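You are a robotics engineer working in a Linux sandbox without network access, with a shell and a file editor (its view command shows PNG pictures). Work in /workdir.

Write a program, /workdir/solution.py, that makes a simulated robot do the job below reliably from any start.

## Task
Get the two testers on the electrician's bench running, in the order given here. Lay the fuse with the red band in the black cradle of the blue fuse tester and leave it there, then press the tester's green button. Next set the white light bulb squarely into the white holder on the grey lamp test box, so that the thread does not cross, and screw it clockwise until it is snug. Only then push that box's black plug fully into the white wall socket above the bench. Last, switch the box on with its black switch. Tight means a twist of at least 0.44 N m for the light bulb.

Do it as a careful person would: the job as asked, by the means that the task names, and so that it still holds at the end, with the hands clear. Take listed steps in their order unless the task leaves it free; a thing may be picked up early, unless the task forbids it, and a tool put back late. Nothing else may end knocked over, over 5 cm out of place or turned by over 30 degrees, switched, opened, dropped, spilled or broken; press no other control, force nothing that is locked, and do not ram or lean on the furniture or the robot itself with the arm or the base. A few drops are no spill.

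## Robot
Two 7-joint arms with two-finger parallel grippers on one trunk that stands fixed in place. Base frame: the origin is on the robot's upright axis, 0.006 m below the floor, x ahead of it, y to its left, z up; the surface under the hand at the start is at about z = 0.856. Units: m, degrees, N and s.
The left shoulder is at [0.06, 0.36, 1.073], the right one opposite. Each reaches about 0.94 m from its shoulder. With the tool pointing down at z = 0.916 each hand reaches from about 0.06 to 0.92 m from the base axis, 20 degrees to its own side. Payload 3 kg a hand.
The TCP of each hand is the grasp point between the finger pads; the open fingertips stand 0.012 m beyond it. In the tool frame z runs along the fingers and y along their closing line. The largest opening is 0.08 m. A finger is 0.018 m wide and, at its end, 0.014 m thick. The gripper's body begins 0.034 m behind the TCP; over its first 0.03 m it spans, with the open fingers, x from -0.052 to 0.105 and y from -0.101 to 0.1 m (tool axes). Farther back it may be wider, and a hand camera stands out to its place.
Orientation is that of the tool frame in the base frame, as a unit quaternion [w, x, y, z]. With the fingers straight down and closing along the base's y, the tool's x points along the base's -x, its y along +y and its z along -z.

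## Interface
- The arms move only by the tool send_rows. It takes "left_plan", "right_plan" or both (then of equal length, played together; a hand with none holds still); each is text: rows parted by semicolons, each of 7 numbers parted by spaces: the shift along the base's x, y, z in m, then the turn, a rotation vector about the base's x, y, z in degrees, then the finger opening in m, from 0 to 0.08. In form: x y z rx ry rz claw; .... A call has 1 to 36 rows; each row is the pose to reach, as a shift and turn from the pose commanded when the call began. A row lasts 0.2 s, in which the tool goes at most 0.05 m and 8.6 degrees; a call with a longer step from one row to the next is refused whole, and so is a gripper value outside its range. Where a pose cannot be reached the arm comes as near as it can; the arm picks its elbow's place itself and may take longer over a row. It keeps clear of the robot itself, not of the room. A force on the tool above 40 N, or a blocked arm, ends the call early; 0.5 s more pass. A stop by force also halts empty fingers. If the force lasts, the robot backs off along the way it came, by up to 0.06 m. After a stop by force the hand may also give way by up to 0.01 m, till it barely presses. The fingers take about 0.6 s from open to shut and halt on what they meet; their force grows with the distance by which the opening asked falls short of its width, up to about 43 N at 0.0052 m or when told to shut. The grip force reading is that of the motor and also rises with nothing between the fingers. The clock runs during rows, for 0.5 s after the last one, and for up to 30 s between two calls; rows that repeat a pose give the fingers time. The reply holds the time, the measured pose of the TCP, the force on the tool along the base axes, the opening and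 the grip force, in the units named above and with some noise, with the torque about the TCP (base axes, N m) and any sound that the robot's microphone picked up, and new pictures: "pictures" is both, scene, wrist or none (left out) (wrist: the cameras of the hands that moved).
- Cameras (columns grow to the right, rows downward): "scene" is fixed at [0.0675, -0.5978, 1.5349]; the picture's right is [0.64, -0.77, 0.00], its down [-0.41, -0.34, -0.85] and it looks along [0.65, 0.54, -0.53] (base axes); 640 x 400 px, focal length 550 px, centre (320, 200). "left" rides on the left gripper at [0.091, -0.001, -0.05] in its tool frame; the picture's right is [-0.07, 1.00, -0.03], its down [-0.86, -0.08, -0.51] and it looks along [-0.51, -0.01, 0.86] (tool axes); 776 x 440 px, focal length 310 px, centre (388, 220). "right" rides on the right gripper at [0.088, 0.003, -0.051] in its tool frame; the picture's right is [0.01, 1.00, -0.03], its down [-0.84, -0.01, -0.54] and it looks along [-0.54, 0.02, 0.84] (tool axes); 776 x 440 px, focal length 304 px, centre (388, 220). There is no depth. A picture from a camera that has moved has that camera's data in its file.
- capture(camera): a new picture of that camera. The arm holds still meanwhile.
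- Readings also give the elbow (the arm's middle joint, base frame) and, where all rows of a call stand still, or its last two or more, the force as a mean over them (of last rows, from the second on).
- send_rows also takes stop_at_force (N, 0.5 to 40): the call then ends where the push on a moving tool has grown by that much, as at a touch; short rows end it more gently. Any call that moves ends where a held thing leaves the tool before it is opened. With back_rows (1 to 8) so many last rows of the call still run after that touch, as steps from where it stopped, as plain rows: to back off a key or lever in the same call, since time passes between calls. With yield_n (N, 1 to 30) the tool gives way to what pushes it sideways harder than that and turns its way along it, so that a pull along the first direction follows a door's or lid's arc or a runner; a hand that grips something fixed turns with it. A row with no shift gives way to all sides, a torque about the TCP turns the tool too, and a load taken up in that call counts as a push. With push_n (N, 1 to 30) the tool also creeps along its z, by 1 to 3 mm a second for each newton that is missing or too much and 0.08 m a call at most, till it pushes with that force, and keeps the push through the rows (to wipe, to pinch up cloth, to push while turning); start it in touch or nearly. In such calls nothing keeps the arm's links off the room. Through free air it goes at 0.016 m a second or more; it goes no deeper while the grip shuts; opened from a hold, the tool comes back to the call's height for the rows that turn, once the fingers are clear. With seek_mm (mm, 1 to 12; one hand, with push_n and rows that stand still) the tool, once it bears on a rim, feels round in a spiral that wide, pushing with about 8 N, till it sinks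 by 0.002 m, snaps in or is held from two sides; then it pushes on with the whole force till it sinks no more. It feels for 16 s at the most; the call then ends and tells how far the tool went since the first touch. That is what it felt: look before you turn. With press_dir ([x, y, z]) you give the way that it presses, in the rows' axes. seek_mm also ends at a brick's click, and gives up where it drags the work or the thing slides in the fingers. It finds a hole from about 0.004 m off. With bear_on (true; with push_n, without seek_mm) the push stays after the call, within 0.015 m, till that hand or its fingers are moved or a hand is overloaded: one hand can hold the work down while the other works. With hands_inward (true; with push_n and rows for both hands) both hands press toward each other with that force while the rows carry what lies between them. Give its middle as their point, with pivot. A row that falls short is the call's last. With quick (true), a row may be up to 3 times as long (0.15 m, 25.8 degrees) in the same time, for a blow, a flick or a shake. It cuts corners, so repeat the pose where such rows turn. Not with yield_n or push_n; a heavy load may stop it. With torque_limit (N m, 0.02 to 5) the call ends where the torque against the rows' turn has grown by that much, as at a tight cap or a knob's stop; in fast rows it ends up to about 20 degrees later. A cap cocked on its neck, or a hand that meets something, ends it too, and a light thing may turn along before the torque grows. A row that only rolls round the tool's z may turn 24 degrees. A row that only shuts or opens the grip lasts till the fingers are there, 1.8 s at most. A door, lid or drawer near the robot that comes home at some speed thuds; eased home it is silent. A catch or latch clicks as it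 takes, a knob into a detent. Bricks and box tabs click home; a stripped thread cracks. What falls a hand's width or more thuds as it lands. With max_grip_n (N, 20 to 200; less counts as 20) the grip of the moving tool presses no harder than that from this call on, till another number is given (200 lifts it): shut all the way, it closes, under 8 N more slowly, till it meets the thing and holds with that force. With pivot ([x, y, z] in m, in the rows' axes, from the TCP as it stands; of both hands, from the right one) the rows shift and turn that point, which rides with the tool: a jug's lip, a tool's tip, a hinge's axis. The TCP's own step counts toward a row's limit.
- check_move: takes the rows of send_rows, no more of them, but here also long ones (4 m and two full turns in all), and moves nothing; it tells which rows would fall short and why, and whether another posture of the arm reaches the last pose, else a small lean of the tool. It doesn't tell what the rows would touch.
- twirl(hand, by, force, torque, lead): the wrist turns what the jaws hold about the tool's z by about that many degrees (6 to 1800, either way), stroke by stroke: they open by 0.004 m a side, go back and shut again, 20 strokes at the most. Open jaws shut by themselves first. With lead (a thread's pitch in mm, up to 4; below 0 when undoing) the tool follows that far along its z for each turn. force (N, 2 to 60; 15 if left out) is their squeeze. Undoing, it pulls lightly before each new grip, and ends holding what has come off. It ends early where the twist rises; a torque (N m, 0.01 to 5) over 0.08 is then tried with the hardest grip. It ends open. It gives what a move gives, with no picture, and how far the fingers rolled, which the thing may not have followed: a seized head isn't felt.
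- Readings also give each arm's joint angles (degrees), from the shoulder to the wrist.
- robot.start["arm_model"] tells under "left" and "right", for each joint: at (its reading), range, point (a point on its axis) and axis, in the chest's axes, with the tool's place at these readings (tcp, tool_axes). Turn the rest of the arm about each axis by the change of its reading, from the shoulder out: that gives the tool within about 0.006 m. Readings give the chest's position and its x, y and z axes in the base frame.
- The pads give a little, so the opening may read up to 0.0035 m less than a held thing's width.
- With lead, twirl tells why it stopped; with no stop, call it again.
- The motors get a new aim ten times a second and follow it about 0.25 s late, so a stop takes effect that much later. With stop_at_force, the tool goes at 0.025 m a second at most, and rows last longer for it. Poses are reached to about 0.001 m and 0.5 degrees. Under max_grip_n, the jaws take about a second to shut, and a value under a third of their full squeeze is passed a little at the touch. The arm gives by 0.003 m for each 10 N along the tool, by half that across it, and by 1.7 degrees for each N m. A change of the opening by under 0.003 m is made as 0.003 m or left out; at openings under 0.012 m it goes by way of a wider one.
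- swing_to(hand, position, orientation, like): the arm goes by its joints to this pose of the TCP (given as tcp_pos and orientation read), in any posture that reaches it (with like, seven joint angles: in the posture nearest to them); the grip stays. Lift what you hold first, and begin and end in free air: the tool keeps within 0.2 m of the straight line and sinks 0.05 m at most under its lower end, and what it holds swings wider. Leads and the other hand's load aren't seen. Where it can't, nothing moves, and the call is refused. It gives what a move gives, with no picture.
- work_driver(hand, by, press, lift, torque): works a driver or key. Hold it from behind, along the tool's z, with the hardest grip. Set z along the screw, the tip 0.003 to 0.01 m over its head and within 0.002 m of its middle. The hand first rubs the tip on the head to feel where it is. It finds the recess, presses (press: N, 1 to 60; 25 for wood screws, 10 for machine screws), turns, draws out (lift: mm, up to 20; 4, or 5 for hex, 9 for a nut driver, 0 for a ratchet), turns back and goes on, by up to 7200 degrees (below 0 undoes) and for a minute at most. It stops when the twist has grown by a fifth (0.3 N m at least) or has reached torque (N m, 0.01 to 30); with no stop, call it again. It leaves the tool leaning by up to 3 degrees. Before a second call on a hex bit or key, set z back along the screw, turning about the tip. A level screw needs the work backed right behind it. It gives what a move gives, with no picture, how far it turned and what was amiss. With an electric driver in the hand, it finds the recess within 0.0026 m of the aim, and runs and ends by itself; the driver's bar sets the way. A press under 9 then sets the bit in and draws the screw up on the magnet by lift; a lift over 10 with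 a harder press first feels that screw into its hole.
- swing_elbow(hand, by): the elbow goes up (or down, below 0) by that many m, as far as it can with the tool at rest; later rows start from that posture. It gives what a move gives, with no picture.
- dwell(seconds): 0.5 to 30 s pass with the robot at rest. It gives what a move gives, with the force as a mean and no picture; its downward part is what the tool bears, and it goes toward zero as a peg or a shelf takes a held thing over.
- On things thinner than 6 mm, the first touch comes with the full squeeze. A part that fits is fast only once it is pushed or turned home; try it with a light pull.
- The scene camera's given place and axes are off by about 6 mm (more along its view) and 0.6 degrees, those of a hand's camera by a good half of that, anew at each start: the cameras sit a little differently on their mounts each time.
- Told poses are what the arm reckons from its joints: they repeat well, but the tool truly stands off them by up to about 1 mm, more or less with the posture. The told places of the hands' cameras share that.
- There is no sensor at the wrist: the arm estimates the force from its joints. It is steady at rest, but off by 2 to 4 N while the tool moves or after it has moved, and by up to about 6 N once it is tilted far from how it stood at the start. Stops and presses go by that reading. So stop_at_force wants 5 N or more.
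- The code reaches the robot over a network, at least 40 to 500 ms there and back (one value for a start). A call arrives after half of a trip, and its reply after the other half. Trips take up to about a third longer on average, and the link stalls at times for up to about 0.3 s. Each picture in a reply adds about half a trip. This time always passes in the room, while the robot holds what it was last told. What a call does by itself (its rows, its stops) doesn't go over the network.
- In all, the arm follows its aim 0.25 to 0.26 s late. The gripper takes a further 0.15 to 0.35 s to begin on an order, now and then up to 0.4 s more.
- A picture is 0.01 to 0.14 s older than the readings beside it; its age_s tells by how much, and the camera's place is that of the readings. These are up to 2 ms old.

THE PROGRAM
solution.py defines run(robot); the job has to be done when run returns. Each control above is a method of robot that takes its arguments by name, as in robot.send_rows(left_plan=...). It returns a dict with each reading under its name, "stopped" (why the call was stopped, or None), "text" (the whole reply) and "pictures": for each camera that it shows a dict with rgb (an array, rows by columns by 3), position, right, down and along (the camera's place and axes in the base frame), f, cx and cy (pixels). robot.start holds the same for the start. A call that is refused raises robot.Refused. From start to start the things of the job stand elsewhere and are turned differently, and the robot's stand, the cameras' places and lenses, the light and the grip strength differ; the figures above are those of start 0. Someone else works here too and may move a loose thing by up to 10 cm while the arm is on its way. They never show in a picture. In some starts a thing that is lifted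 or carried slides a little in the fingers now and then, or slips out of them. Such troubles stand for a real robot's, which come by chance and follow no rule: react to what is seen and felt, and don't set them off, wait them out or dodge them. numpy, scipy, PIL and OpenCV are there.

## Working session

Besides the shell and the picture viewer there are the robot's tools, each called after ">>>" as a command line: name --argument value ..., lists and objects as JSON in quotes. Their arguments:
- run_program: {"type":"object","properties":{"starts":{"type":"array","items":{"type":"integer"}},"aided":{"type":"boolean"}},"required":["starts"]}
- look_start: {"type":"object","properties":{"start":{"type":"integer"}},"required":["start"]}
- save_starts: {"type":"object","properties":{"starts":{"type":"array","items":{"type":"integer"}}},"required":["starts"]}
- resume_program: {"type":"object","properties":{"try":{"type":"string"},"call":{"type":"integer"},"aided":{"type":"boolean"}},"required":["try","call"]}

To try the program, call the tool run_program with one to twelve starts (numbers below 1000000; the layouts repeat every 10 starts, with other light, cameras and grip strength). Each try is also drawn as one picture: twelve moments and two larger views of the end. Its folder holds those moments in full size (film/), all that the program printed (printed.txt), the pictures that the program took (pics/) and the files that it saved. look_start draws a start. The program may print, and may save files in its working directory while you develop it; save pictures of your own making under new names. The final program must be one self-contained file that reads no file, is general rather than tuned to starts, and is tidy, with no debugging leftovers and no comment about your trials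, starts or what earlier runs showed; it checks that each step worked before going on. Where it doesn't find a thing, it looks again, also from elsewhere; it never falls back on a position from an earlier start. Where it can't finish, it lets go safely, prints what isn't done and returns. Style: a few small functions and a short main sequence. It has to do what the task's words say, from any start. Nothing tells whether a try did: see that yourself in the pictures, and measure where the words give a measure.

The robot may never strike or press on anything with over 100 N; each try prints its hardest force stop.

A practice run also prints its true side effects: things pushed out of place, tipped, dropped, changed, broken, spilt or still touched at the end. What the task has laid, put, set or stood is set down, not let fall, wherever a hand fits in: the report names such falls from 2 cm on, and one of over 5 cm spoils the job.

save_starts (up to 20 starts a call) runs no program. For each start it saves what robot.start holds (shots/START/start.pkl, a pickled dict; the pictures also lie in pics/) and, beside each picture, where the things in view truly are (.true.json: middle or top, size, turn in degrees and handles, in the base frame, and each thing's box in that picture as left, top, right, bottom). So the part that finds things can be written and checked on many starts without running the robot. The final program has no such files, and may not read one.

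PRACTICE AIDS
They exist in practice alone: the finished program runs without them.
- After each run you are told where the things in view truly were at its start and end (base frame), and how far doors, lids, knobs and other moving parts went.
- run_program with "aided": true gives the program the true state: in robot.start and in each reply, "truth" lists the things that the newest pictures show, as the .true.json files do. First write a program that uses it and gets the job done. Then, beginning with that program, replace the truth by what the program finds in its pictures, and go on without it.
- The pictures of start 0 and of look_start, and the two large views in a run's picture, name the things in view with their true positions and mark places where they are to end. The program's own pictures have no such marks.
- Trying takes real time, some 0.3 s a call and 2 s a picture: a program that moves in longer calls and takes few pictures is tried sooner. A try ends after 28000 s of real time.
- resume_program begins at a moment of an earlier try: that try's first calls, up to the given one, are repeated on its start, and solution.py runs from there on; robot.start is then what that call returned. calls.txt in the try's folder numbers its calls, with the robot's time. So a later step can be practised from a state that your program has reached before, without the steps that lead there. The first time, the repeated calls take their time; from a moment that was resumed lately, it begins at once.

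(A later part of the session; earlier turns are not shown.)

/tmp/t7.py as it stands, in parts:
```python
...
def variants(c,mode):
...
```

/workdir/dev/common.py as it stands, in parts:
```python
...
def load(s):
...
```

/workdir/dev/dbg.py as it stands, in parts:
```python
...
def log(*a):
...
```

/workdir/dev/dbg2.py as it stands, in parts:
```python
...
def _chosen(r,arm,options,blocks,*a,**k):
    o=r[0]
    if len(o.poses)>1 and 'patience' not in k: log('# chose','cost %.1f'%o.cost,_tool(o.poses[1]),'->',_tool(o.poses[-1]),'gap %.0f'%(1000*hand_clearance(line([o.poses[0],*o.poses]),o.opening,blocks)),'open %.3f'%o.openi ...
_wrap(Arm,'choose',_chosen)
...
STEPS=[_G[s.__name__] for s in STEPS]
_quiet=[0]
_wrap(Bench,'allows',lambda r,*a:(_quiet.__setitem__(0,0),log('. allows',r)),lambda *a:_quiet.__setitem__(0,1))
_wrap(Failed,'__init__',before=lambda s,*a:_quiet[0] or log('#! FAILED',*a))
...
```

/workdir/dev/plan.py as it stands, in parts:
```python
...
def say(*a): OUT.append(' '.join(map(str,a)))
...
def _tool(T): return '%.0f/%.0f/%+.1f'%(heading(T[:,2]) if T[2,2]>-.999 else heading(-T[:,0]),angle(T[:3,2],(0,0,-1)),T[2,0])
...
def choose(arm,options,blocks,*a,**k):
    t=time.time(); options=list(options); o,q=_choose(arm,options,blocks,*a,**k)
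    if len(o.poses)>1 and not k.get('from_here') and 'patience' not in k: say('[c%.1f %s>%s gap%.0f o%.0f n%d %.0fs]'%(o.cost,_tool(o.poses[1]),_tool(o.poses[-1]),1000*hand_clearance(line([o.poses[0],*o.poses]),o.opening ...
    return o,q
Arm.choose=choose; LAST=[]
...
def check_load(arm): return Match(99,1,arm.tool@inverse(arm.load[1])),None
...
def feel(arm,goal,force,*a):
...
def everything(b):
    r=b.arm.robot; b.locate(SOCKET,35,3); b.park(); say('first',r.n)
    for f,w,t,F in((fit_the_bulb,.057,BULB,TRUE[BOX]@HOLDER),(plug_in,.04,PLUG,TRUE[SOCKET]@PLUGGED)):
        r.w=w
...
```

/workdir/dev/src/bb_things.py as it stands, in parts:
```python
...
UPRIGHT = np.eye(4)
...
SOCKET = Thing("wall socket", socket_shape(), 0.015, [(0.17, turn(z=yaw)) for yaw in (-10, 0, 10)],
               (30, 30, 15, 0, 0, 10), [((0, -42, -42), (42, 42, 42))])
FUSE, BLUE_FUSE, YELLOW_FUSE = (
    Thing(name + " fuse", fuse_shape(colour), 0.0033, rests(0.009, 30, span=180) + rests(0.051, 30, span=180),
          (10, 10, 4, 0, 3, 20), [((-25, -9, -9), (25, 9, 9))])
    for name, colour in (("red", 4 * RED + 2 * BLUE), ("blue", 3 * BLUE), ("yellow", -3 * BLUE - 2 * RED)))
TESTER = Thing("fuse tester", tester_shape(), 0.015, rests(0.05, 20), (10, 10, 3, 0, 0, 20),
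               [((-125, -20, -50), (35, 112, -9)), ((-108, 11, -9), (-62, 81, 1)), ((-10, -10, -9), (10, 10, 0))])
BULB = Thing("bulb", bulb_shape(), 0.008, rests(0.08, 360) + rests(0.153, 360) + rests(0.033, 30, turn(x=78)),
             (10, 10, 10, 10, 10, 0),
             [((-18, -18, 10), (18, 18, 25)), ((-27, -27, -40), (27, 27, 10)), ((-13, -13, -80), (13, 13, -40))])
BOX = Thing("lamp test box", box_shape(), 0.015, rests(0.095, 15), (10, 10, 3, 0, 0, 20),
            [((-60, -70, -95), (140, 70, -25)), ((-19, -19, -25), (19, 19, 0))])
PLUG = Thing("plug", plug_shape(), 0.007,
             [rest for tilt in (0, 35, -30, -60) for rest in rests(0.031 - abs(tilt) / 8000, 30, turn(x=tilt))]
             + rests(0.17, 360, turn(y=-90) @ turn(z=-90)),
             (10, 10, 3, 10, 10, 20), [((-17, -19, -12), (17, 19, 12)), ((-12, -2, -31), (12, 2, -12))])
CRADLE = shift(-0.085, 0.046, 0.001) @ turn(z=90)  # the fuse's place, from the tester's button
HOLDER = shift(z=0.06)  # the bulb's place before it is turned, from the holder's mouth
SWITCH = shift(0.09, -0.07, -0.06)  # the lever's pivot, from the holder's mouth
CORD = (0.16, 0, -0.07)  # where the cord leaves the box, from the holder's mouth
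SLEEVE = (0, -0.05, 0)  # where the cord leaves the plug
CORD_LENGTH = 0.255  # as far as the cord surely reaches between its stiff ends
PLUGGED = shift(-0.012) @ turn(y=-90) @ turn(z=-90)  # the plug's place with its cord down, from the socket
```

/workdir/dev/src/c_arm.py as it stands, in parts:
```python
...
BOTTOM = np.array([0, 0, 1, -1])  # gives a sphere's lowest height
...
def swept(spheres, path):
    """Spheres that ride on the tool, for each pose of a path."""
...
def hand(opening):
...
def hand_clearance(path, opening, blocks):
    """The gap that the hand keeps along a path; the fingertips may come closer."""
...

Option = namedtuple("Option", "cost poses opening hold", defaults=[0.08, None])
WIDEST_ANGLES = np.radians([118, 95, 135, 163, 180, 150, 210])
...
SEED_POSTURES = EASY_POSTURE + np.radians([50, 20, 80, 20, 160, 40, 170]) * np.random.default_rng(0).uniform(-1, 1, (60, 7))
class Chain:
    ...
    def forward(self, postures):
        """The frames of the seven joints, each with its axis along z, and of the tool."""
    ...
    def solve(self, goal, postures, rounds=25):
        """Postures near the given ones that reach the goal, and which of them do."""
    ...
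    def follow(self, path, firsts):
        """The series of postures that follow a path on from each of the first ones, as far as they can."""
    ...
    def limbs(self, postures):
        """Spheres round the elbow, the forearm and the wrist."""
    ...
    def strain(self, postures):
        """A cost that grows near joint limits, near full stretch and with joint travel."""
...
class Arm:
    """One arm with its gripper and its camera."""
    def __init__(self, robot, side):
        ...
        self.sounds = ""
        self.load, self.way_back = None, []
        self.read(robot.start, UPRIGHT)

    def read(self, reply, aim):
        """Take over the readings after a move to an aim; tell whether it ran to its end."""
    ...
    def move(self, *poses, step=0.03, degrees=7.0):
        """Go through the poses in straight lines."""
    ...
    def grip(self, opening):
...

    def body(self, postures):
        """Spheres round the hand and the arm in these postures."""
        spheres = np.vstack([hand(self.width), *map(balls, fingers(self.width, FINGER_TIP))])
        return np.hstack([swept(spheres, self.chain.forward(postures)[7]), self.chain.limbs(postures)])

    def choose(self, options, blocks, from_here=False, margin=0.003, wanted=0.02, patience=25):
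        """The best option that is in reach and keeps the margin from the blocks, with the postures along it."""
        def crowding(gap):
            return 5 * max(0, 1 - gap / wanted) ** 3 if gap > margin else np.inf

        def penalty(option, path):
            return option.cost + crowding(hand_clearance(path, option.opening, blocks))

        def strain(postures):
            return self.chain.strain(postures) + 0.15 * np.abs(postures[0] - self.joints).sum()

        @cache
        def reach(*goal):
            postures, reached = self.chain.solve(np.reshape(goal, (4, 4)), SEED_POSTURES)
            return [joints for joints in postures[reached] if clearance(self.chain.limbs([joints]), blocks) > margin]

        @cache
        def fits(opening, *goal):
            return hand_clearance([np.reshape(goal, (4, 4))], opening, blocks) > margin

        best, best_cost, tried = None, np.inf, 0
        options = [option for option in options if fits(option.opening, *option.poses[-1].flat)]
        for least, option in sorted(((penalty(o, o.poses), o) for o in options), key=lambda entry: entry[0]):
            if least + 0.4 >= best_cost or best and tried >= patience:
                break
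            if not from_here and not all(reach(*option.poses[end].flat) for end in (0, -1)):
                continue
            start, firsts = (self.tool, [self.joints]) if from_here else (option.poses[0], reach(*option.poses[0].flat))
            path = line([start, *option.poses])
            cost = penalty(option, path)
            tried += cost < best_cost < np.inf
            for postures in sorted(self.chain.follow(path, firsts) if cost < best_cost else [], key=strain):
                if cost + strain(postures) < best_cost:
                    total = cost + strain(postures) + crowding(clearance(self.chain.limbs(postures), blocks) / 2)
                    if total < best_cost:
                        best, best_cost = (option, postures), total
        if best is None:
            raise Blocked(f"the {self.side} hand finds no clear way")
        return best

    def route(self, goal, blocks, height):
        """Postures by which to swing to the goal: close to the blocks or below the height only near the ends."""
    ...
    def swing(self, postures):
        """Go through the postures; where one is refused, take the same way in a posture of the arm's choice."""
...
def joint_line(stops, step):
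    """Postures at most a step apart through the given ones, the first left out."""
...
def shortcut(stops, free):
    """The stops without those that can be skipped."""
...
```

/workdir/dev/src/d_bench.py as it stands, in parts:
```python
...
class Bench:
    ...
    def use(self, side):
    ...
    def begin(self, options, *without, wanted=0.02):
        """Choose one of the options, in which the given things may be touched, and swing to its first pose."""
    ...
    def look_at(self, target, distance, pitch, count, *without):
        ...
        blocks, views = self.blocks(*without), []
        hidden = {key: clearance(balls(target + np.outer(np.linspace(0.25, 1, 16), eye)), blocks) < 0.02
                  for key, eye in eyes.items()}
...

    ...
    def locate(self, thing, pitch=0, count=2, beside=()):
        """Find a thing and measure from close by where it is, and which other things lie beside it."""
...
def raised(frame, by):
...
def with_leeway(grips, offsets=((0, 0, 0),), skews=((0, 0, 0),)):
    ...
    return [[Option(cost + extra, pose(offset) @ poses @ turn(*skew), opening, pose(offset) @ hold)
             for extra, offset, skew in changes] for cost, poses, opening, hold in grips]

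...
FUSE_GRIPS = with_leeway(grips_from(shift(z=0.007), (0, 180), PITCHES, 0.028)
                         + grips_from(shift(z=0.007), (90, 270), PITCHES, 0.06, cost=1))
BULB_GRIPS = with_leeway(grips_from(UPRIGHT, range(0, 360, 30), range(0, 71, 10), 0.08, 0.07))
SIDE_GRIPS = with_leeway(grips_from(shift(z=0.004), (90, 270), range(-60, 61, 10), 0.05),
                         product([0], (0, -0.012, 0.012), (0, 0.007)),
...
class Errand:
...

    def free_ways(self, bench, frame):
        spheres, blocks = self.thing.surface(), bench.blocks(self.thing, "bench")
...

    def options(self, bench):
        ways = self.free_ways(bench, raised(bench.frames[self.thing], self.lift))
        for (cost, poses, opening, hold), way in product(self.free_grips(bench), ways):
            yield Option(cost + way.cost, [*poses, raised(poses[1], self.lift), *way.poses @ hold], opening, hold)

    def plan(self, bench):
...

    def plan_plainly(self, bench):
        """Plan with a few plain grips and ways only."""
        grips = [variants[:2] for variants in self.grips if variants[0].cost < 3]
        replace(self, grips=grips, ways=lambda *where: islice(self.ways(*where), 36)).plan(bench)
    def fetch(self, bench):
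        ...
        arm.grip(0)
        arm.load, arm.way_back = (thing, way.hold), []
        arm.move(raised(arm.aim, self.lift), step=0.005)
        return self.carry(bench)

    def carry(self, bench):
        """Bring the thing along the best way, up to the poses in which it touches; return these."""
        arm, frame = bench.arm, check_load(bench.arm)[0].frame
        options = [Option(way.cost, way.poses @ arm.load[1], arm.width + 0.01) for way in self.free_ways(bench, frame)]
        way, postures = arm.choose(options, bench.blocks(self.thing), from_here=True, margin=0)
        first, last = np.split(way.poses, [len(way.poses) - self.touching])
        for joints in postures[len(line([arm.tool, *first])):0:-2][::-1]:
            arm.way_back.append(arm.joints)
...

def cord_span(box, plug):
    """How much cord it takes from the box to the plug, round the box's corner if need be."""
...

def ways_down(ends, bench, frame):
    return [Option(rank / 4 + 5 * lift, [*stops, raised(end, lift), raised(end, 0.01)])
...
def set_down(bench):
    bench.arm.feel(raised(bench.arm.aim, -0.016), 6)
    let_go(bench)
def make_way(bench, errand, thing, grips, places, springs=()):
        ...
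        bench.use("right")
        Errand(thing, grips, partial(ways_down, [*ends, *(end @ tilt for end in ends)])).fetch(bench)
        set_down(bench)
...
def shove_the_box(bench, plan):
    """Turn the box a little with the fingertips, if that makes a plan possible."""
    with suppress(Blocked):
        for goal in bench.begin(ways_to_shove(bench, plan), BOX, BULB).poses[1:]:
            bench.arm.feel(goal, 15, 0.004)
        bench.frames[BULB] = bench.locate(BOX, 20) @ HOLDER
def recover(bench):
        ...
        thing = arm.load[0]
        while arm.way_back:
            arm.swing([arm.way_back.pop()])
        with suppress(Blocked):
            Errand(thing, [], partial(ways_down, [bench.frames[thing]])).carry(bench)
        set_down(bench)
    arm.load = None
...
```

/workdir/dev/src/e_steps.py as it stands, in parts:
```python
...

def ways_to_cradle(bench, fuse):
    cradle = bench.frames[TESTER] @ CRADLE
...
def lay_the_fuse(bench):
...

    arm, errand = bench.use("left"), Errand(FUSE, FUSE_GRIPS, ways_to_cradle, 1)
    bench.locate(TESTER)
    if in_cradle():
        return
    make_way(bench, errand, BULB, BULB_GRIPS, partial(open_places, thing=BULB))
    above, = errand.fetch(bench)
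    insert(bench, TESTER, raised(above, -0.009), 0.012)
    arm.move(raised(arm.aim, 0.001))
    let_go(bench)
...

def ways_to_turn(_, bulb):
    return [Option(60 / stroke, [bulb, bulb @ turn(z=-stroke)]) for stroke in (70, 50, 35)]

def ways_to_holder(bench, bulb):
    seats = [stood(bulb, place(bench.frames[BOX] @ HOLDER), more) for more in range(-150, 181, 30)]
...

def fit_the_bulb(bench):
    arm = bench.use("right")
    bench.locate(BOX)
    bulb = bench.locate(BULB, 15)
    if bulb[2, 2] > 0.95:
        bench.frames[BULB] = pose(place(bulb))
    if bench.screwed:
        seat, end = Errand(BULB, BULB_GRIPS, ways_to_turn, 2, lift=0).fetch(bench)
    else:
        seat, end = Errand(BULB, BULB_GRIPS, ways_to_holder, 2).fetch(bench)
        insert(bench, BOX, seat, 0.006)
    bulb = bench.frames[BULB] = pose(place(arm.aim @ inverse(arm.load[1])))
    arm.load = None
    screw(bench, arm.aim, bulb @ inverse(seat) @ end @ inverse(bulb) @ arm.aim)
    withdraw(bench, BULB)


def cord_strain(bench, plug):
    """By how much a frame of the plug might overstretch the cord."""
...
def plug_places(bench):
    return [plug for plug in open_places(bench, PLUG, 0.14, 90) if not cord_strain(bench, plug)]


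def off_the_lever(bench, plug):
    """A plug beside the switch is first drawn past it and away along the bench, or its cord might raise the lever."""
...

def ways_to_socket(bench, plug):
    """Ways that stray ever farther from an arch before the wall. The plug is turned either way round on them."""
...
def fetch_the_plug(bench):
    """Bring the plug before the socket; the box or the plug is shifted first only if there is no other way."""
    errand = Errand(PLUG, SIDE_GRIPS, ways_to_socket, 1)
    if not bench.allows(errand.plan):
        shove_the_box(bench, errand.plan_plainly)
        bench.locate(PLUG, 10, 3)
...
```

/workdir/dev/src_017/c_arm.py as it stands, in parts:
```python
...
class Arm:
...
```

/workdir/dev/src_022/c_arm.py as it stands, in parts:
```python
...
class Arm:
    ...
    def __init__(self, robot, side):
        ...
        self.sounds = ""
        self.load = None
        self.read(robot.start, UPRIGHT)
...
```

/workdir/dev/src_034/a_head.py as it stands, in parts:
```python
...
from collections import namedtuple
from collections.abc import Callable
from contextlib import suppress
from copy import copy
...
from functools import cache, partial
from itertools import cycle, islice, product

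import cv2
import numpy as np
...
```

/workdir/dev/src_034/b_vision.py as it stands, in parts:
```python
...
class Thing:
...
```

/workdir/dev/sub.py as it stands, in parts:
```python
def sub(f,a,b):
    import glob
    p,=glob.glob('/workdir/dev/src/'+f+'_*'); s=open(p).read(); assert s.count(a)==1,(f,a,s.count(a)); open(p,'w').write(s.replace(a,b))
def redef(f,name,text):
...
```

```bash
cd /workdir && cp -r dev/src dev/src_038
cat > /tmp/e1.py <<'EOF'
import sys; sys.path.insert(0,'/workdir/dev')
from sub import *
redef('c','clearance','''def gaps(spheres, blocks):
    """The gap from each sphere (x, y, z, radius) to the nearest of the blocks (frame, low, high)."""
    frames, low, high = map(np.float32, zip(*blocks))
    local = frames[:, :3, :3].swapaxes(1, 2) @ (np.float32(spheres.reshape(-1, 4).T[:3]).copy() - frames[:, :3, 3:])
    out = np.maximum(low[..., None] - local, local - high[..., None])
    nearest = np.min(np.linalg.norm(np.maximum(out, 0), axis=1) + np.minimum(out.max(1), 0), 0)
    return nearest.reshape(spheres.shape[:-1]) - spheres[..., 3]


def clearance(spheres, blocks):
    return gaps(spheres, blocks).min()
''')
sub('c','Option = namedtuple("Option", "cost poses opening hold", defaults=[0.08, None])','''# Poses to go through in straight lines; hold is the tool's pose on a thing, which a swing then takes to the later poses.
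Option = namedtuple("Option", "cost poses opening hold later", defaults=[0.08, None, ()])''')
redef('c','body','''    def body(self, postures):
        """Spheres round the arm, the hand and its load in these postures."""
        spheres = [hand(self.width), *map(balls, fingers(self.width, FINGER_TIP))]
        if self.load:
            spheres.extend(swept(self.load[0].surface(), [inverse(self.load[1])]))
        return np.hstack([swept(np.vstack(spheres), self.chain.forward(postures)[7]), self.chain.limbs(postures)])
''')
redef('c','choose','''    def choose(self, options, blocks, from_here=False, margin=0.003, wanted=0.02, patience=25):
        """The best option that is in reach and keeps the margin from the blocks, and the posture to begin it in."""
        def crowding(gap):
            return 5 * max(0, 1 - gap / wanted) ** 3 if gap > margin else np.inf

        def legs(option):
            return [(option.opening, *np.ravel(poses)) for poses in (option.poses, option.later) if len(poses)]

        def path(poses):
            poses = np.reshape(poses, (-1, 4, 4))
            return line([self.tool if from_here else poses[0], *poses])

        @cache
        def tightness(opening, *poses):
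            return crowding(hand_clearance(path(poses), opening, blocks))

        @cache
        def tracks(_, *poses):
            """The costs of following a leg in various postures, with the first and the last of these."""
            firsts, reached = self.chain.solve(path(poses)[0], [self.joints] if from_here else SEED_POSTURES)
            return [(self.chain.strain(series) + crowding(clearance(self.chain.limbs(series), blocks) / 2),
                     series[0], series[-1]) for series in self.chain.follow(path(poses), np.array(firsts)[reached])]

        best, best_cost = None, np.inf
        ranked = [(option.cost + sum(tightness(*leg) for leg in legs(option)), option) for option in options]
        for least, option in sorted(ranked, key=itemgetter(0)):
            if least + 0.4 >= best_cost or patience < 0:
                break
            plans = [(least, [], self.joints)]
            for leg in legs(option):
                plans = plans and [min(((so_far + cost + 0.15 * np.abs(first - joints).sum(), [*firsts, first], last)
                                        for so_far, firsts, joints in plans), key=itemgetter(0))
                                   for cost, first, last in tracks(*leg) if cost < np.inf]
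            patience -= bool(plans)
            for cost, firsts, _ in plans:
                if cost < best_cost:
                    best, best_cost = (option, firsts[0]), cost
        if best is None:
            raise Blocked(f"the {self.side} hand finds no clear way")
        return best
''')
redef('c','route','''    def route(self, goal, lack):
        """Stops of a swing to the goal: the straight one is bent at random, as long as that lessens its lack of room."""
        parts = np.array([0, 0.1, 0.3, 0.5, 0.7, 0.9, 1])
        stops = self.joints + np.outer(parts, goal - self.joints)
        for rigour in np.geomspace(1, 0.05, 12):
            least = lack(stops, rigour)
            for _ in range(200):
                if least == 0:
                    return shortcut(list(stops), lambda *ends: lack(ends, rigour) == 0)
                bump = np.maximum(0, 1 - np.abs(parts - self.random.choice(parts[1:-1])) / self.random.random())
                bent = stops + np.outer(bump * (parts % 1 > 0), self.random.normal(0, 0.3 * self.random.random() ** 2, 7))
                bent = bent.clip(np.minimum(self.chain.low + 0.06, stops), np.maximum(self.chain.high - 0.06, stops))
                least, stops = min((least, stops), (lack(bent, rigour), bent), key=itemgetter(0))
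        raise Blocked(f"the {self.side} arm finds no clear way")
''')
redef('c','stray','')
sub('a','from itertools import cycle, islice, product\n','from itertools import cycle, islice, product\nfrom operator import itemgetter\n')
redef('d','begin','''    def begin(self, options, *without, **demands):
        """Choose one of the options, in which the given things may be touched, and swing to its first pose."""
        option, posture = self.arm.choose(options, self.blocks(*without), **demands)
        self.swing_to(posture)
        if not self.arm.load and option.opening != self.arm.opening:
            self.arm.grip(option.opening)
        return option

    def swing_to(self, posture):
        """Swing to a posture: close to things or low over the bench only near the ends, and within the cord's reach."""
        def measure(postures):
            spheres = arm.body(postures)
            return arm.chain.forward(postures)[7], gaps(spheres, blocks).min(1), (spheres @ BOTTOM).min(1)

        def lack(stops, rigour):
            tools, room, height = measure(joint_line(stops, 0.06))
            away = rigour * length(place(tools[:, None] - ends))
            too_near = np.min(end_room - 0.003 + 0.12 * away, 1, initial=0.025) - room
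            too_low = np.min(end_height - 0.02 + 0.5 * away, 1, initial=self.ground[2, 3] + 0.14) - height
            too_far = self.cord_strain(tools @ inverse(grip)) if load is PLUG else 0
            return np.maximum(0, np.r_[too_near, too_low / 4, too_far]).sum()

        arm, (load, grip) = self.arm, self.arm.load or (None, None)
        blocks = self.blocks(load)
        ends, end_room, end_height = measure([arm.joints, posture])
        arm.swing(joint_line(arm.route(posture, lack), 0.45 if load else 0.9))

    def cord_strain(self, plugs):
        """By how much these frames of the plug might overstretch the cord."""
        span = partial(cord_span, self.frames[BOX])
        return span(plugs) - max(CORD_LENGTH, span(self.frames[PLUG]), span(self.frames[SOCKET] @ PLUGGED))
''')
redef('d','cord_span','''def cord_span(box, plugs):
    """How much cord it takes from the box to frames of the plug, round the box's corner if need be."""
    x, y, z = (place(inverse(box) @ plugs @ pose(SLEEVE)) - CORD).T
    corner = np.copysign(0.08, y) * np.clip(np.minimum(-x, 0.08 - z) / 0.04, 0, 1)
    return np.abs(corner) + np.sqrt(x ** 2 + (y - corner) ** 2 + z ** 2)
''')
redef('e','cord_strain','')
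EOF
python3 /tmp/e1.py; grep -n "" dev/src/d_bench.py | sed -n '/^[0-9]*:@dataclass/,/def check_load/p' | head -3
```

```text
194:@dataclass
195:class Errand:
196:    """A thing to be taken with one of the grips and brought along one of its ways."""
```

```bash
cd /workdir && cat > /tmp/e1.py <<'EOF'
import sys; sys.path.insert(0,'/workdir/dev')
from sub import *
sub('d','''@dataclass
class Errand:
    """A thing to be taken with one of the grips and brought along one of its ways."""
    thing: Thing
    grips: list
    ways: Callable  # gives the ways on from the bench and the thing's frame
    touching: int = 0  # in so many last poses of a way the thing touches its target
    lift: float = 0.012
''','''@dataclass
class Errand:
    """A thing to be taken with one of the grips and brought to its place by one of the ways in."""
    thing: Thing
    grips: list
    ways: list
''')
redef('d','free_ways','''    def way_out(self, bench, tool, hold):
        """Lift; a plug beside the switch is then drawn past it and away, or its cord might raise the lever."""
        lifted, lever = raised(tool, 0.012), bench.frames[BOX] @ SWITCH
        sleeve, spots = apply(lifted @ inverse(hold), SLEEVE), apply(lever, [(-0.05, -0.07, 0), (-0.04, -0.11, 0)])
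        if self.thing is PLUG and length(sleeve - apply(lever, (0, -0.03, 0))) < 0.1:
            return [lifted, *(pose((spot - sleeve) * (1, 1, 0)) @ lifted for spot in spots)]
        return [lifted]
''')
redef('d','options','''    def options(self, bench):
        for cost, poses, opening, hold, _ in self.free_grips(bench):
            poses = [*poses, *self.way_out(bench, poses[1], hold)]
            yield from (Option(cost + way.cost, poses, opening, hold, way.poses @ hold) for way in self.ways)
''')
redef('d','plan_plainly','''    def plan_plainly(self, bench):
        replace(self, grips=[variants[:2] for variants in self.grips if variants[0].cost < 3]).plan(bench)
''')
sub('d','''        arm.load, arm.way_back = (thing, way.hold), []
        arm.move(raised(arm.aim, self.lift), step=0.005)
''','''        arm.load = thing, way.hold
        arm.move(*self.way_out(bench, arm.aim, way.hold), step=0.005)
''')
redef('d','carry','''    def carry(self, bench):
        """Swing the thing to the start of the best way in, and return that way."""
        check_load(bench.arm)
        grip, opening = bench.arm.load[1], bench.arm.width + 0.01
        options = [Option(way.cost, way.poses @ grip, opening) for way in self.ways]
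        return bench.begin(options, self.thing, margin=-0.002).poses @ inverse(grip)
''')
sub('c','self.load, self.way_back = None, []','self.load = None')
redef('d','ways_up','')
redef('d','ways_down','''def ways_down(ends):
    return [Option(rank / 4, [raised(end, 0.02), raised(end, 0.005)]) for rank, end in enumerate(ends)]
''')
sub('d','bench.arm.feel(raised(bench.arm.aim, -0.016), 6)','bench.arm.feel(raised(bench.arm.aim, -0.026), 6)')
sub('d','partial(ways_down, [*ends, *(end @ tilt for end in ends)])','ways_down([*ends, *(end @ tilt for end in ends)])')
sub('d','''        while arm.way_back:
            arm.swing([arm.way_back.pop()])
        with suppress(Blocked):
            Errand(thing, [], partial(ways_down, [bench.frames[thing]])).carry(bench)
''','''        with suppress(Blocked):
            Errand(thing, [], ways_down([bench.frames[thing], *open_places(bench, thing, 0.1, 90)])).carry(bench)
''')
sub('d','for cost, poses, opening, hold in grips]','for cost, poses, opening, hold, _ in grips]')
sub('a','from collections.abc import Callable\n','')
redef('e','ways_to_cradle','''def ways_to_cradle(tester):
    return [Option(0, [raised(tester @ CRADLE @ turn(z=end), up) for up in (0.03, 0.009)]) for end in (0, 180)]
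''')
sub('e','''    arm, errand = bench.use("left"), Errand(FUSE, FUSE_GRIPS, ways_to_cradle, 1)
    bench.locate(TESTER)
''','''    arm, errand = bench.use("left"), Errand(FUSE, FUSE_GRIPS, ways_to_cradle(bench.locate(TESTER)))
''')
sub('e','''    above, = errand.fetch(bench)
    insert(bench, TESTER, raised(above, -0.009), 0.012)
''','''    insert(bench, TESTER, raised(errand.fetch(bench)[-1], -0.009), 0.012)
''')
redef('e','ways_to_turn','')
redef('e','ways_to_holder','''def ways_to_holder(box):
    """Ways to lower the bulb into the holder and to turn it there by a stroke."""
    return [Option(60 / stroke, box @ HOLDER @ turn(z=side) @ [shift(z=0.03), UPRIGHT, turn(z=-stroke)])
            for side, stroke in product(range(0, 360, 30), (70, 50, 35))]
''')
redef('e','fit_the_bulb','''def fit_the_bulb(bench):
    arm, ways = bench.use("right"), ways_to_holder(bench.locate(BOX))
    bulb = bench.locate(BULB, 15)
    if bulb[2, 2] > 0.95:
        bench.frames[BULB] = pose(place(bulb))
    if bench.screwed:
        _, start, end = bench.begin([Option(way.cost, [way.poses[1] @ hold @ shift(z=-0.07), *way.poses[1:] @ hold])
                                     for way in ways for hold in (lean(0, 20), lean(0, 40), lean(0, 60))], BULB).poses
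    else:
        _, seat, turned = Errand(BULB, BULB_GRIPS, ways).fetch(bench)
        insert(bench, BOX, seat, 0.006)
        bulb = bench.frames[BULB] = pose(place(arm.aim @ inverse(arm.load[1])))
        arm.load, start, end = None, arm.aim, bulb @ inverse(seat) @ turned @ inverse(bulb) @ arm.aim
    screw(bench, start, end)
    withdraw(bench, BULB)
''')
sub('e','if not cord_strain(bench, plug)]','if bench.cord_strain(plug) < 0]')
redef('e','off_the_lever','')
redef('e','ways_to_socket','')
sub('e','errand = Errand(PLUG, SIDE_GRIPS, ways_to_socket, 1)','errand = Errand(PLUG, SIDE_GRIPS, [Option(0, bench.frames[SOCKET] @ PLUGGED @ [shift(z=0.028), shift(z=0.005)])])')
EOF
python3 /tmp/e1.py; python3 - <<'EOF'
p='/workdir/dev/plan.py'; s=open(p).read()
a=s.index("    if len(o.poses)>1 and not k.get('from_here')"); e=s.index("    return o,q")
s=s[:a]+'''    if len(o.poses)>1 and not k.get('from_here') and 'patience' not in k and not arm.load: say('[c%.1f %s>%s gap%s o%.0f %.0fs]'%(o.cost,_tool(o.poses[1]),_tool([*o.poses,*o.later][-1]),'/'.join('%.0f'%(1000*hand_clearance(line([P[0],*P]),o.opening,blocks)) for P in(o.poses,o.later) if len(P)),1000*o.opening,time.time()-t)); LAST.append((arm,o,q,blocks))
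'''+s[e:]
s=s.replace("TRUE={}\n",'''_route=Arm.route
def route(arm,goal,lack):
    n=[0,1]; t=time.time()
    def l(s,r): n[:]=n[0]+1,r; return lack(s,r)
    try: S=_route(arm,goal,l)
    except Blocked: say('NOROUTE',np.degrees([arm.joints,goal]).round().astype(int).tolist()); raise
    if n[0]>400 or arm.load: say('<%s%d r%.2f s%d d%.0f %.0fs>'%('L' if arm.load else '',*n,len(S),np.abs(goal-arm.joints).sum(),time.time()-t))
    return S
Arm.route=route
TRUE={}
''')
open(p,'w').write(s)
p='/workdir/dev/dbg2.py'; s=open(p).read()
s=s.replace("_tool(o.poses[-1]),'gap %.0f'%(1000*hand_clearance(line([o.poses[0],*o.poses]),o.opening,blocks))","_tool([*o.poses,*o.later][-1]),'gap',*('%.0f'%(1000*hand_clearance(line([P[0],*P]),o.opening,blocks)) for P in(o.poses,o.later) if len(P))")
s=s.replace("_quiet=[0]\n",'''_route=Arm.route
def _r(arm,goal,lack):
    n=[0,1]
    def l(s,r): n[:]=n[0]+1,r; return lack(s,r)
    S=_route(arm,goal,l)
    if n[0]>600: log('# route',n[0],'rigour %.2f'%n[1],len(S))
    return S
Arm.route=_r
_quiet=[0]
''')
open(p,'w').write(s)
EOF
dev/pp all 8 6 3 2 0 1 5 9 4 7 | sort -k2n
```

```text
ok  0 all first 14 [c1.6 30/30/-0.5>-63/30/-0.5 gap34/18 o80 2s] <L11 r1.00 s3 d1 0s> [c0.8 62/30/-0.5>7/60/+0.9 gap27/33 o50 1s] <L2 r1.00 s2 d4 0s> [c0.1 97/45/+0.7>97/9/+0.2 gap13 o30 0s] <413 r0.58 s4 d3 1s> calls 87 8s
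ok  1 all first 11 [c3.2 90/60/-0.9>8/60/-0.9 gap12/17 o80 2s] <L65 r1.00 s4 d3 0s> <413 r0.58 s4 d3 1s> [c3.5 -7/24/+0.3>-2/110/+0.9 gap8/11 o50 0s] <L324 r0.76 s7 d10 2s> [c0.0 -17/40/+0.6>-17/4/+0.1 gap14 o30 0s] calls 91 12s
ok  2 all first 12 [c1.4 60/20/-0.3>-8/20/-0.3 gap59/19 o80 2s] <L188 r1.00 s4 d3 0s> [c4.5 79/20/-0.3>10/77/+0.6 gap39/8 o68 0s] <L148 r1.00 s3 d8 1s> [c0.0 -88/40/+0.6>-88/4/+0.1 gap14 o30 0s] calls 87 9s
ok  3 all first 13 [c2.1 90/50/-0.8>16/50/-0.8 gap25/16 o80 2s] <L93 r1.00 s4 d2 0s> [c3.0 40/44/-0.6>-3/60/+0.9 gap8/40 o50 1s] <L22 r1.00 s3 d4 0s> [c2.2 41/20/-0.3>41/20/-0.3 gap58 o0 2s] shove -9deg [-0.04 -0.08] [-0.02   0.029] [c1.5 55/43/+0.6>4/15/+0.1 gap11 o30 0s] calls 110 14s
ok  4 all first 13 [c3.2 90/60/-0.9>-21/60/-0.9 gap12/17 o80 1s] <L811 r0.34 s4 d6 4s> <412 r0.58 s4 d2 0s> [c5.0 6/30/-0.4>-28/66/+0.5 gap17/30 o68 0s] <L816 r0.34 s5 d5 4s> [c0.2 -46/50/+0.8>-46/14/+0.2 gap12 o30 0s] calls 91 15s
ok  5 all first 11 [c1.6 30/30/-0.5>-58/30/-0.5 gap36/16 o80 2s] <L7 r1.00 s3 d1 0s> [c2.3 -55/31/-0.5>-4/60/+0.9 gap16/33 o50 1s] <L40 r1.00 s3 d6 0s> [c0.1 42/45/+0.7>42/9/+0.2 gap17 o30 0s] calls 85 8s
BAD 6 all box(-0.16,0.12,2) plug(-0.08,-0.01,-88) bulb(-0.27,0.40,2) first 11 [c1.6 90/30/-0.5>-10/30/-0.5 gap28/27 o80 2s] <L165 r1.00 s3 d2 1s> [c2.4 45/0/-0.0>45/0/-0.0 gap17 o0 0s] shove -2deg [-0.04 -0.08] [0.029 0.041] [c1.4 20/21/-0.3>-2/110/-0.9 gap13/21 o50 0s] <L491 r0.58 s5 d8 3s> FAILED: the right hand finds no clear way calls 102 17s
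ok  7 all first 13 [c2.4 90/60/-0.9>-37/60/-0.9 gap12/17 o80 2s] <L59 r1.00 s4 d5 0s> [c6.2 63/62/+0.9>77/60/+0.9 gap4/24 o50 0s] <L84 r1.00 s3 d1 0s> put plug [-0.09 -0.02] -18 [c0.5 77/20/+0.3>5/110/+0.9 gap19/21 o50 0s] <L219 r0.76 s5 d7 1s> <576 r0.58 s4 d8 3s> [c0.1 -27/45/+0.7>-27/9/+0.2 gap17 o30 0s] calls 113 20s
BAD 8 all box(-0.17,0.04,10) plug(-0.03,0.18,115) bulb(-0.26,0.40,2) first 12 [c0.9 60/0/-0.0>-62/0/-0.0 gap28/50 o80 2s] <L122 r1.00 s5 d2 0s> <429 r0.58 s6 d6 1s> [c3.9 12/41/+0.6>-2/50/-0.8 gap7/7 o50 0s] NOROUTE [[33, 62, -39, 72, 76, 26, 111], [-45, 48, 43, 88, -75, 12, 44]] FAILED: the right arm finds no clear way calls 56 20s
ok  9 all first 12 [c1.9 60/30/-0.5>-40/30/-0.5 gap40/11 o80 2s] <L27 r1.00 s3 d3 0s> [c2.1 62/50/+0.8>6/40/-0.6 gap14/26 o50 1s] <L21 r1.00 s4 d4 0s> [c0.1 10/35/+0.6>-170/1/-0.0 gap10 o30 0s] calls 88 11s
```

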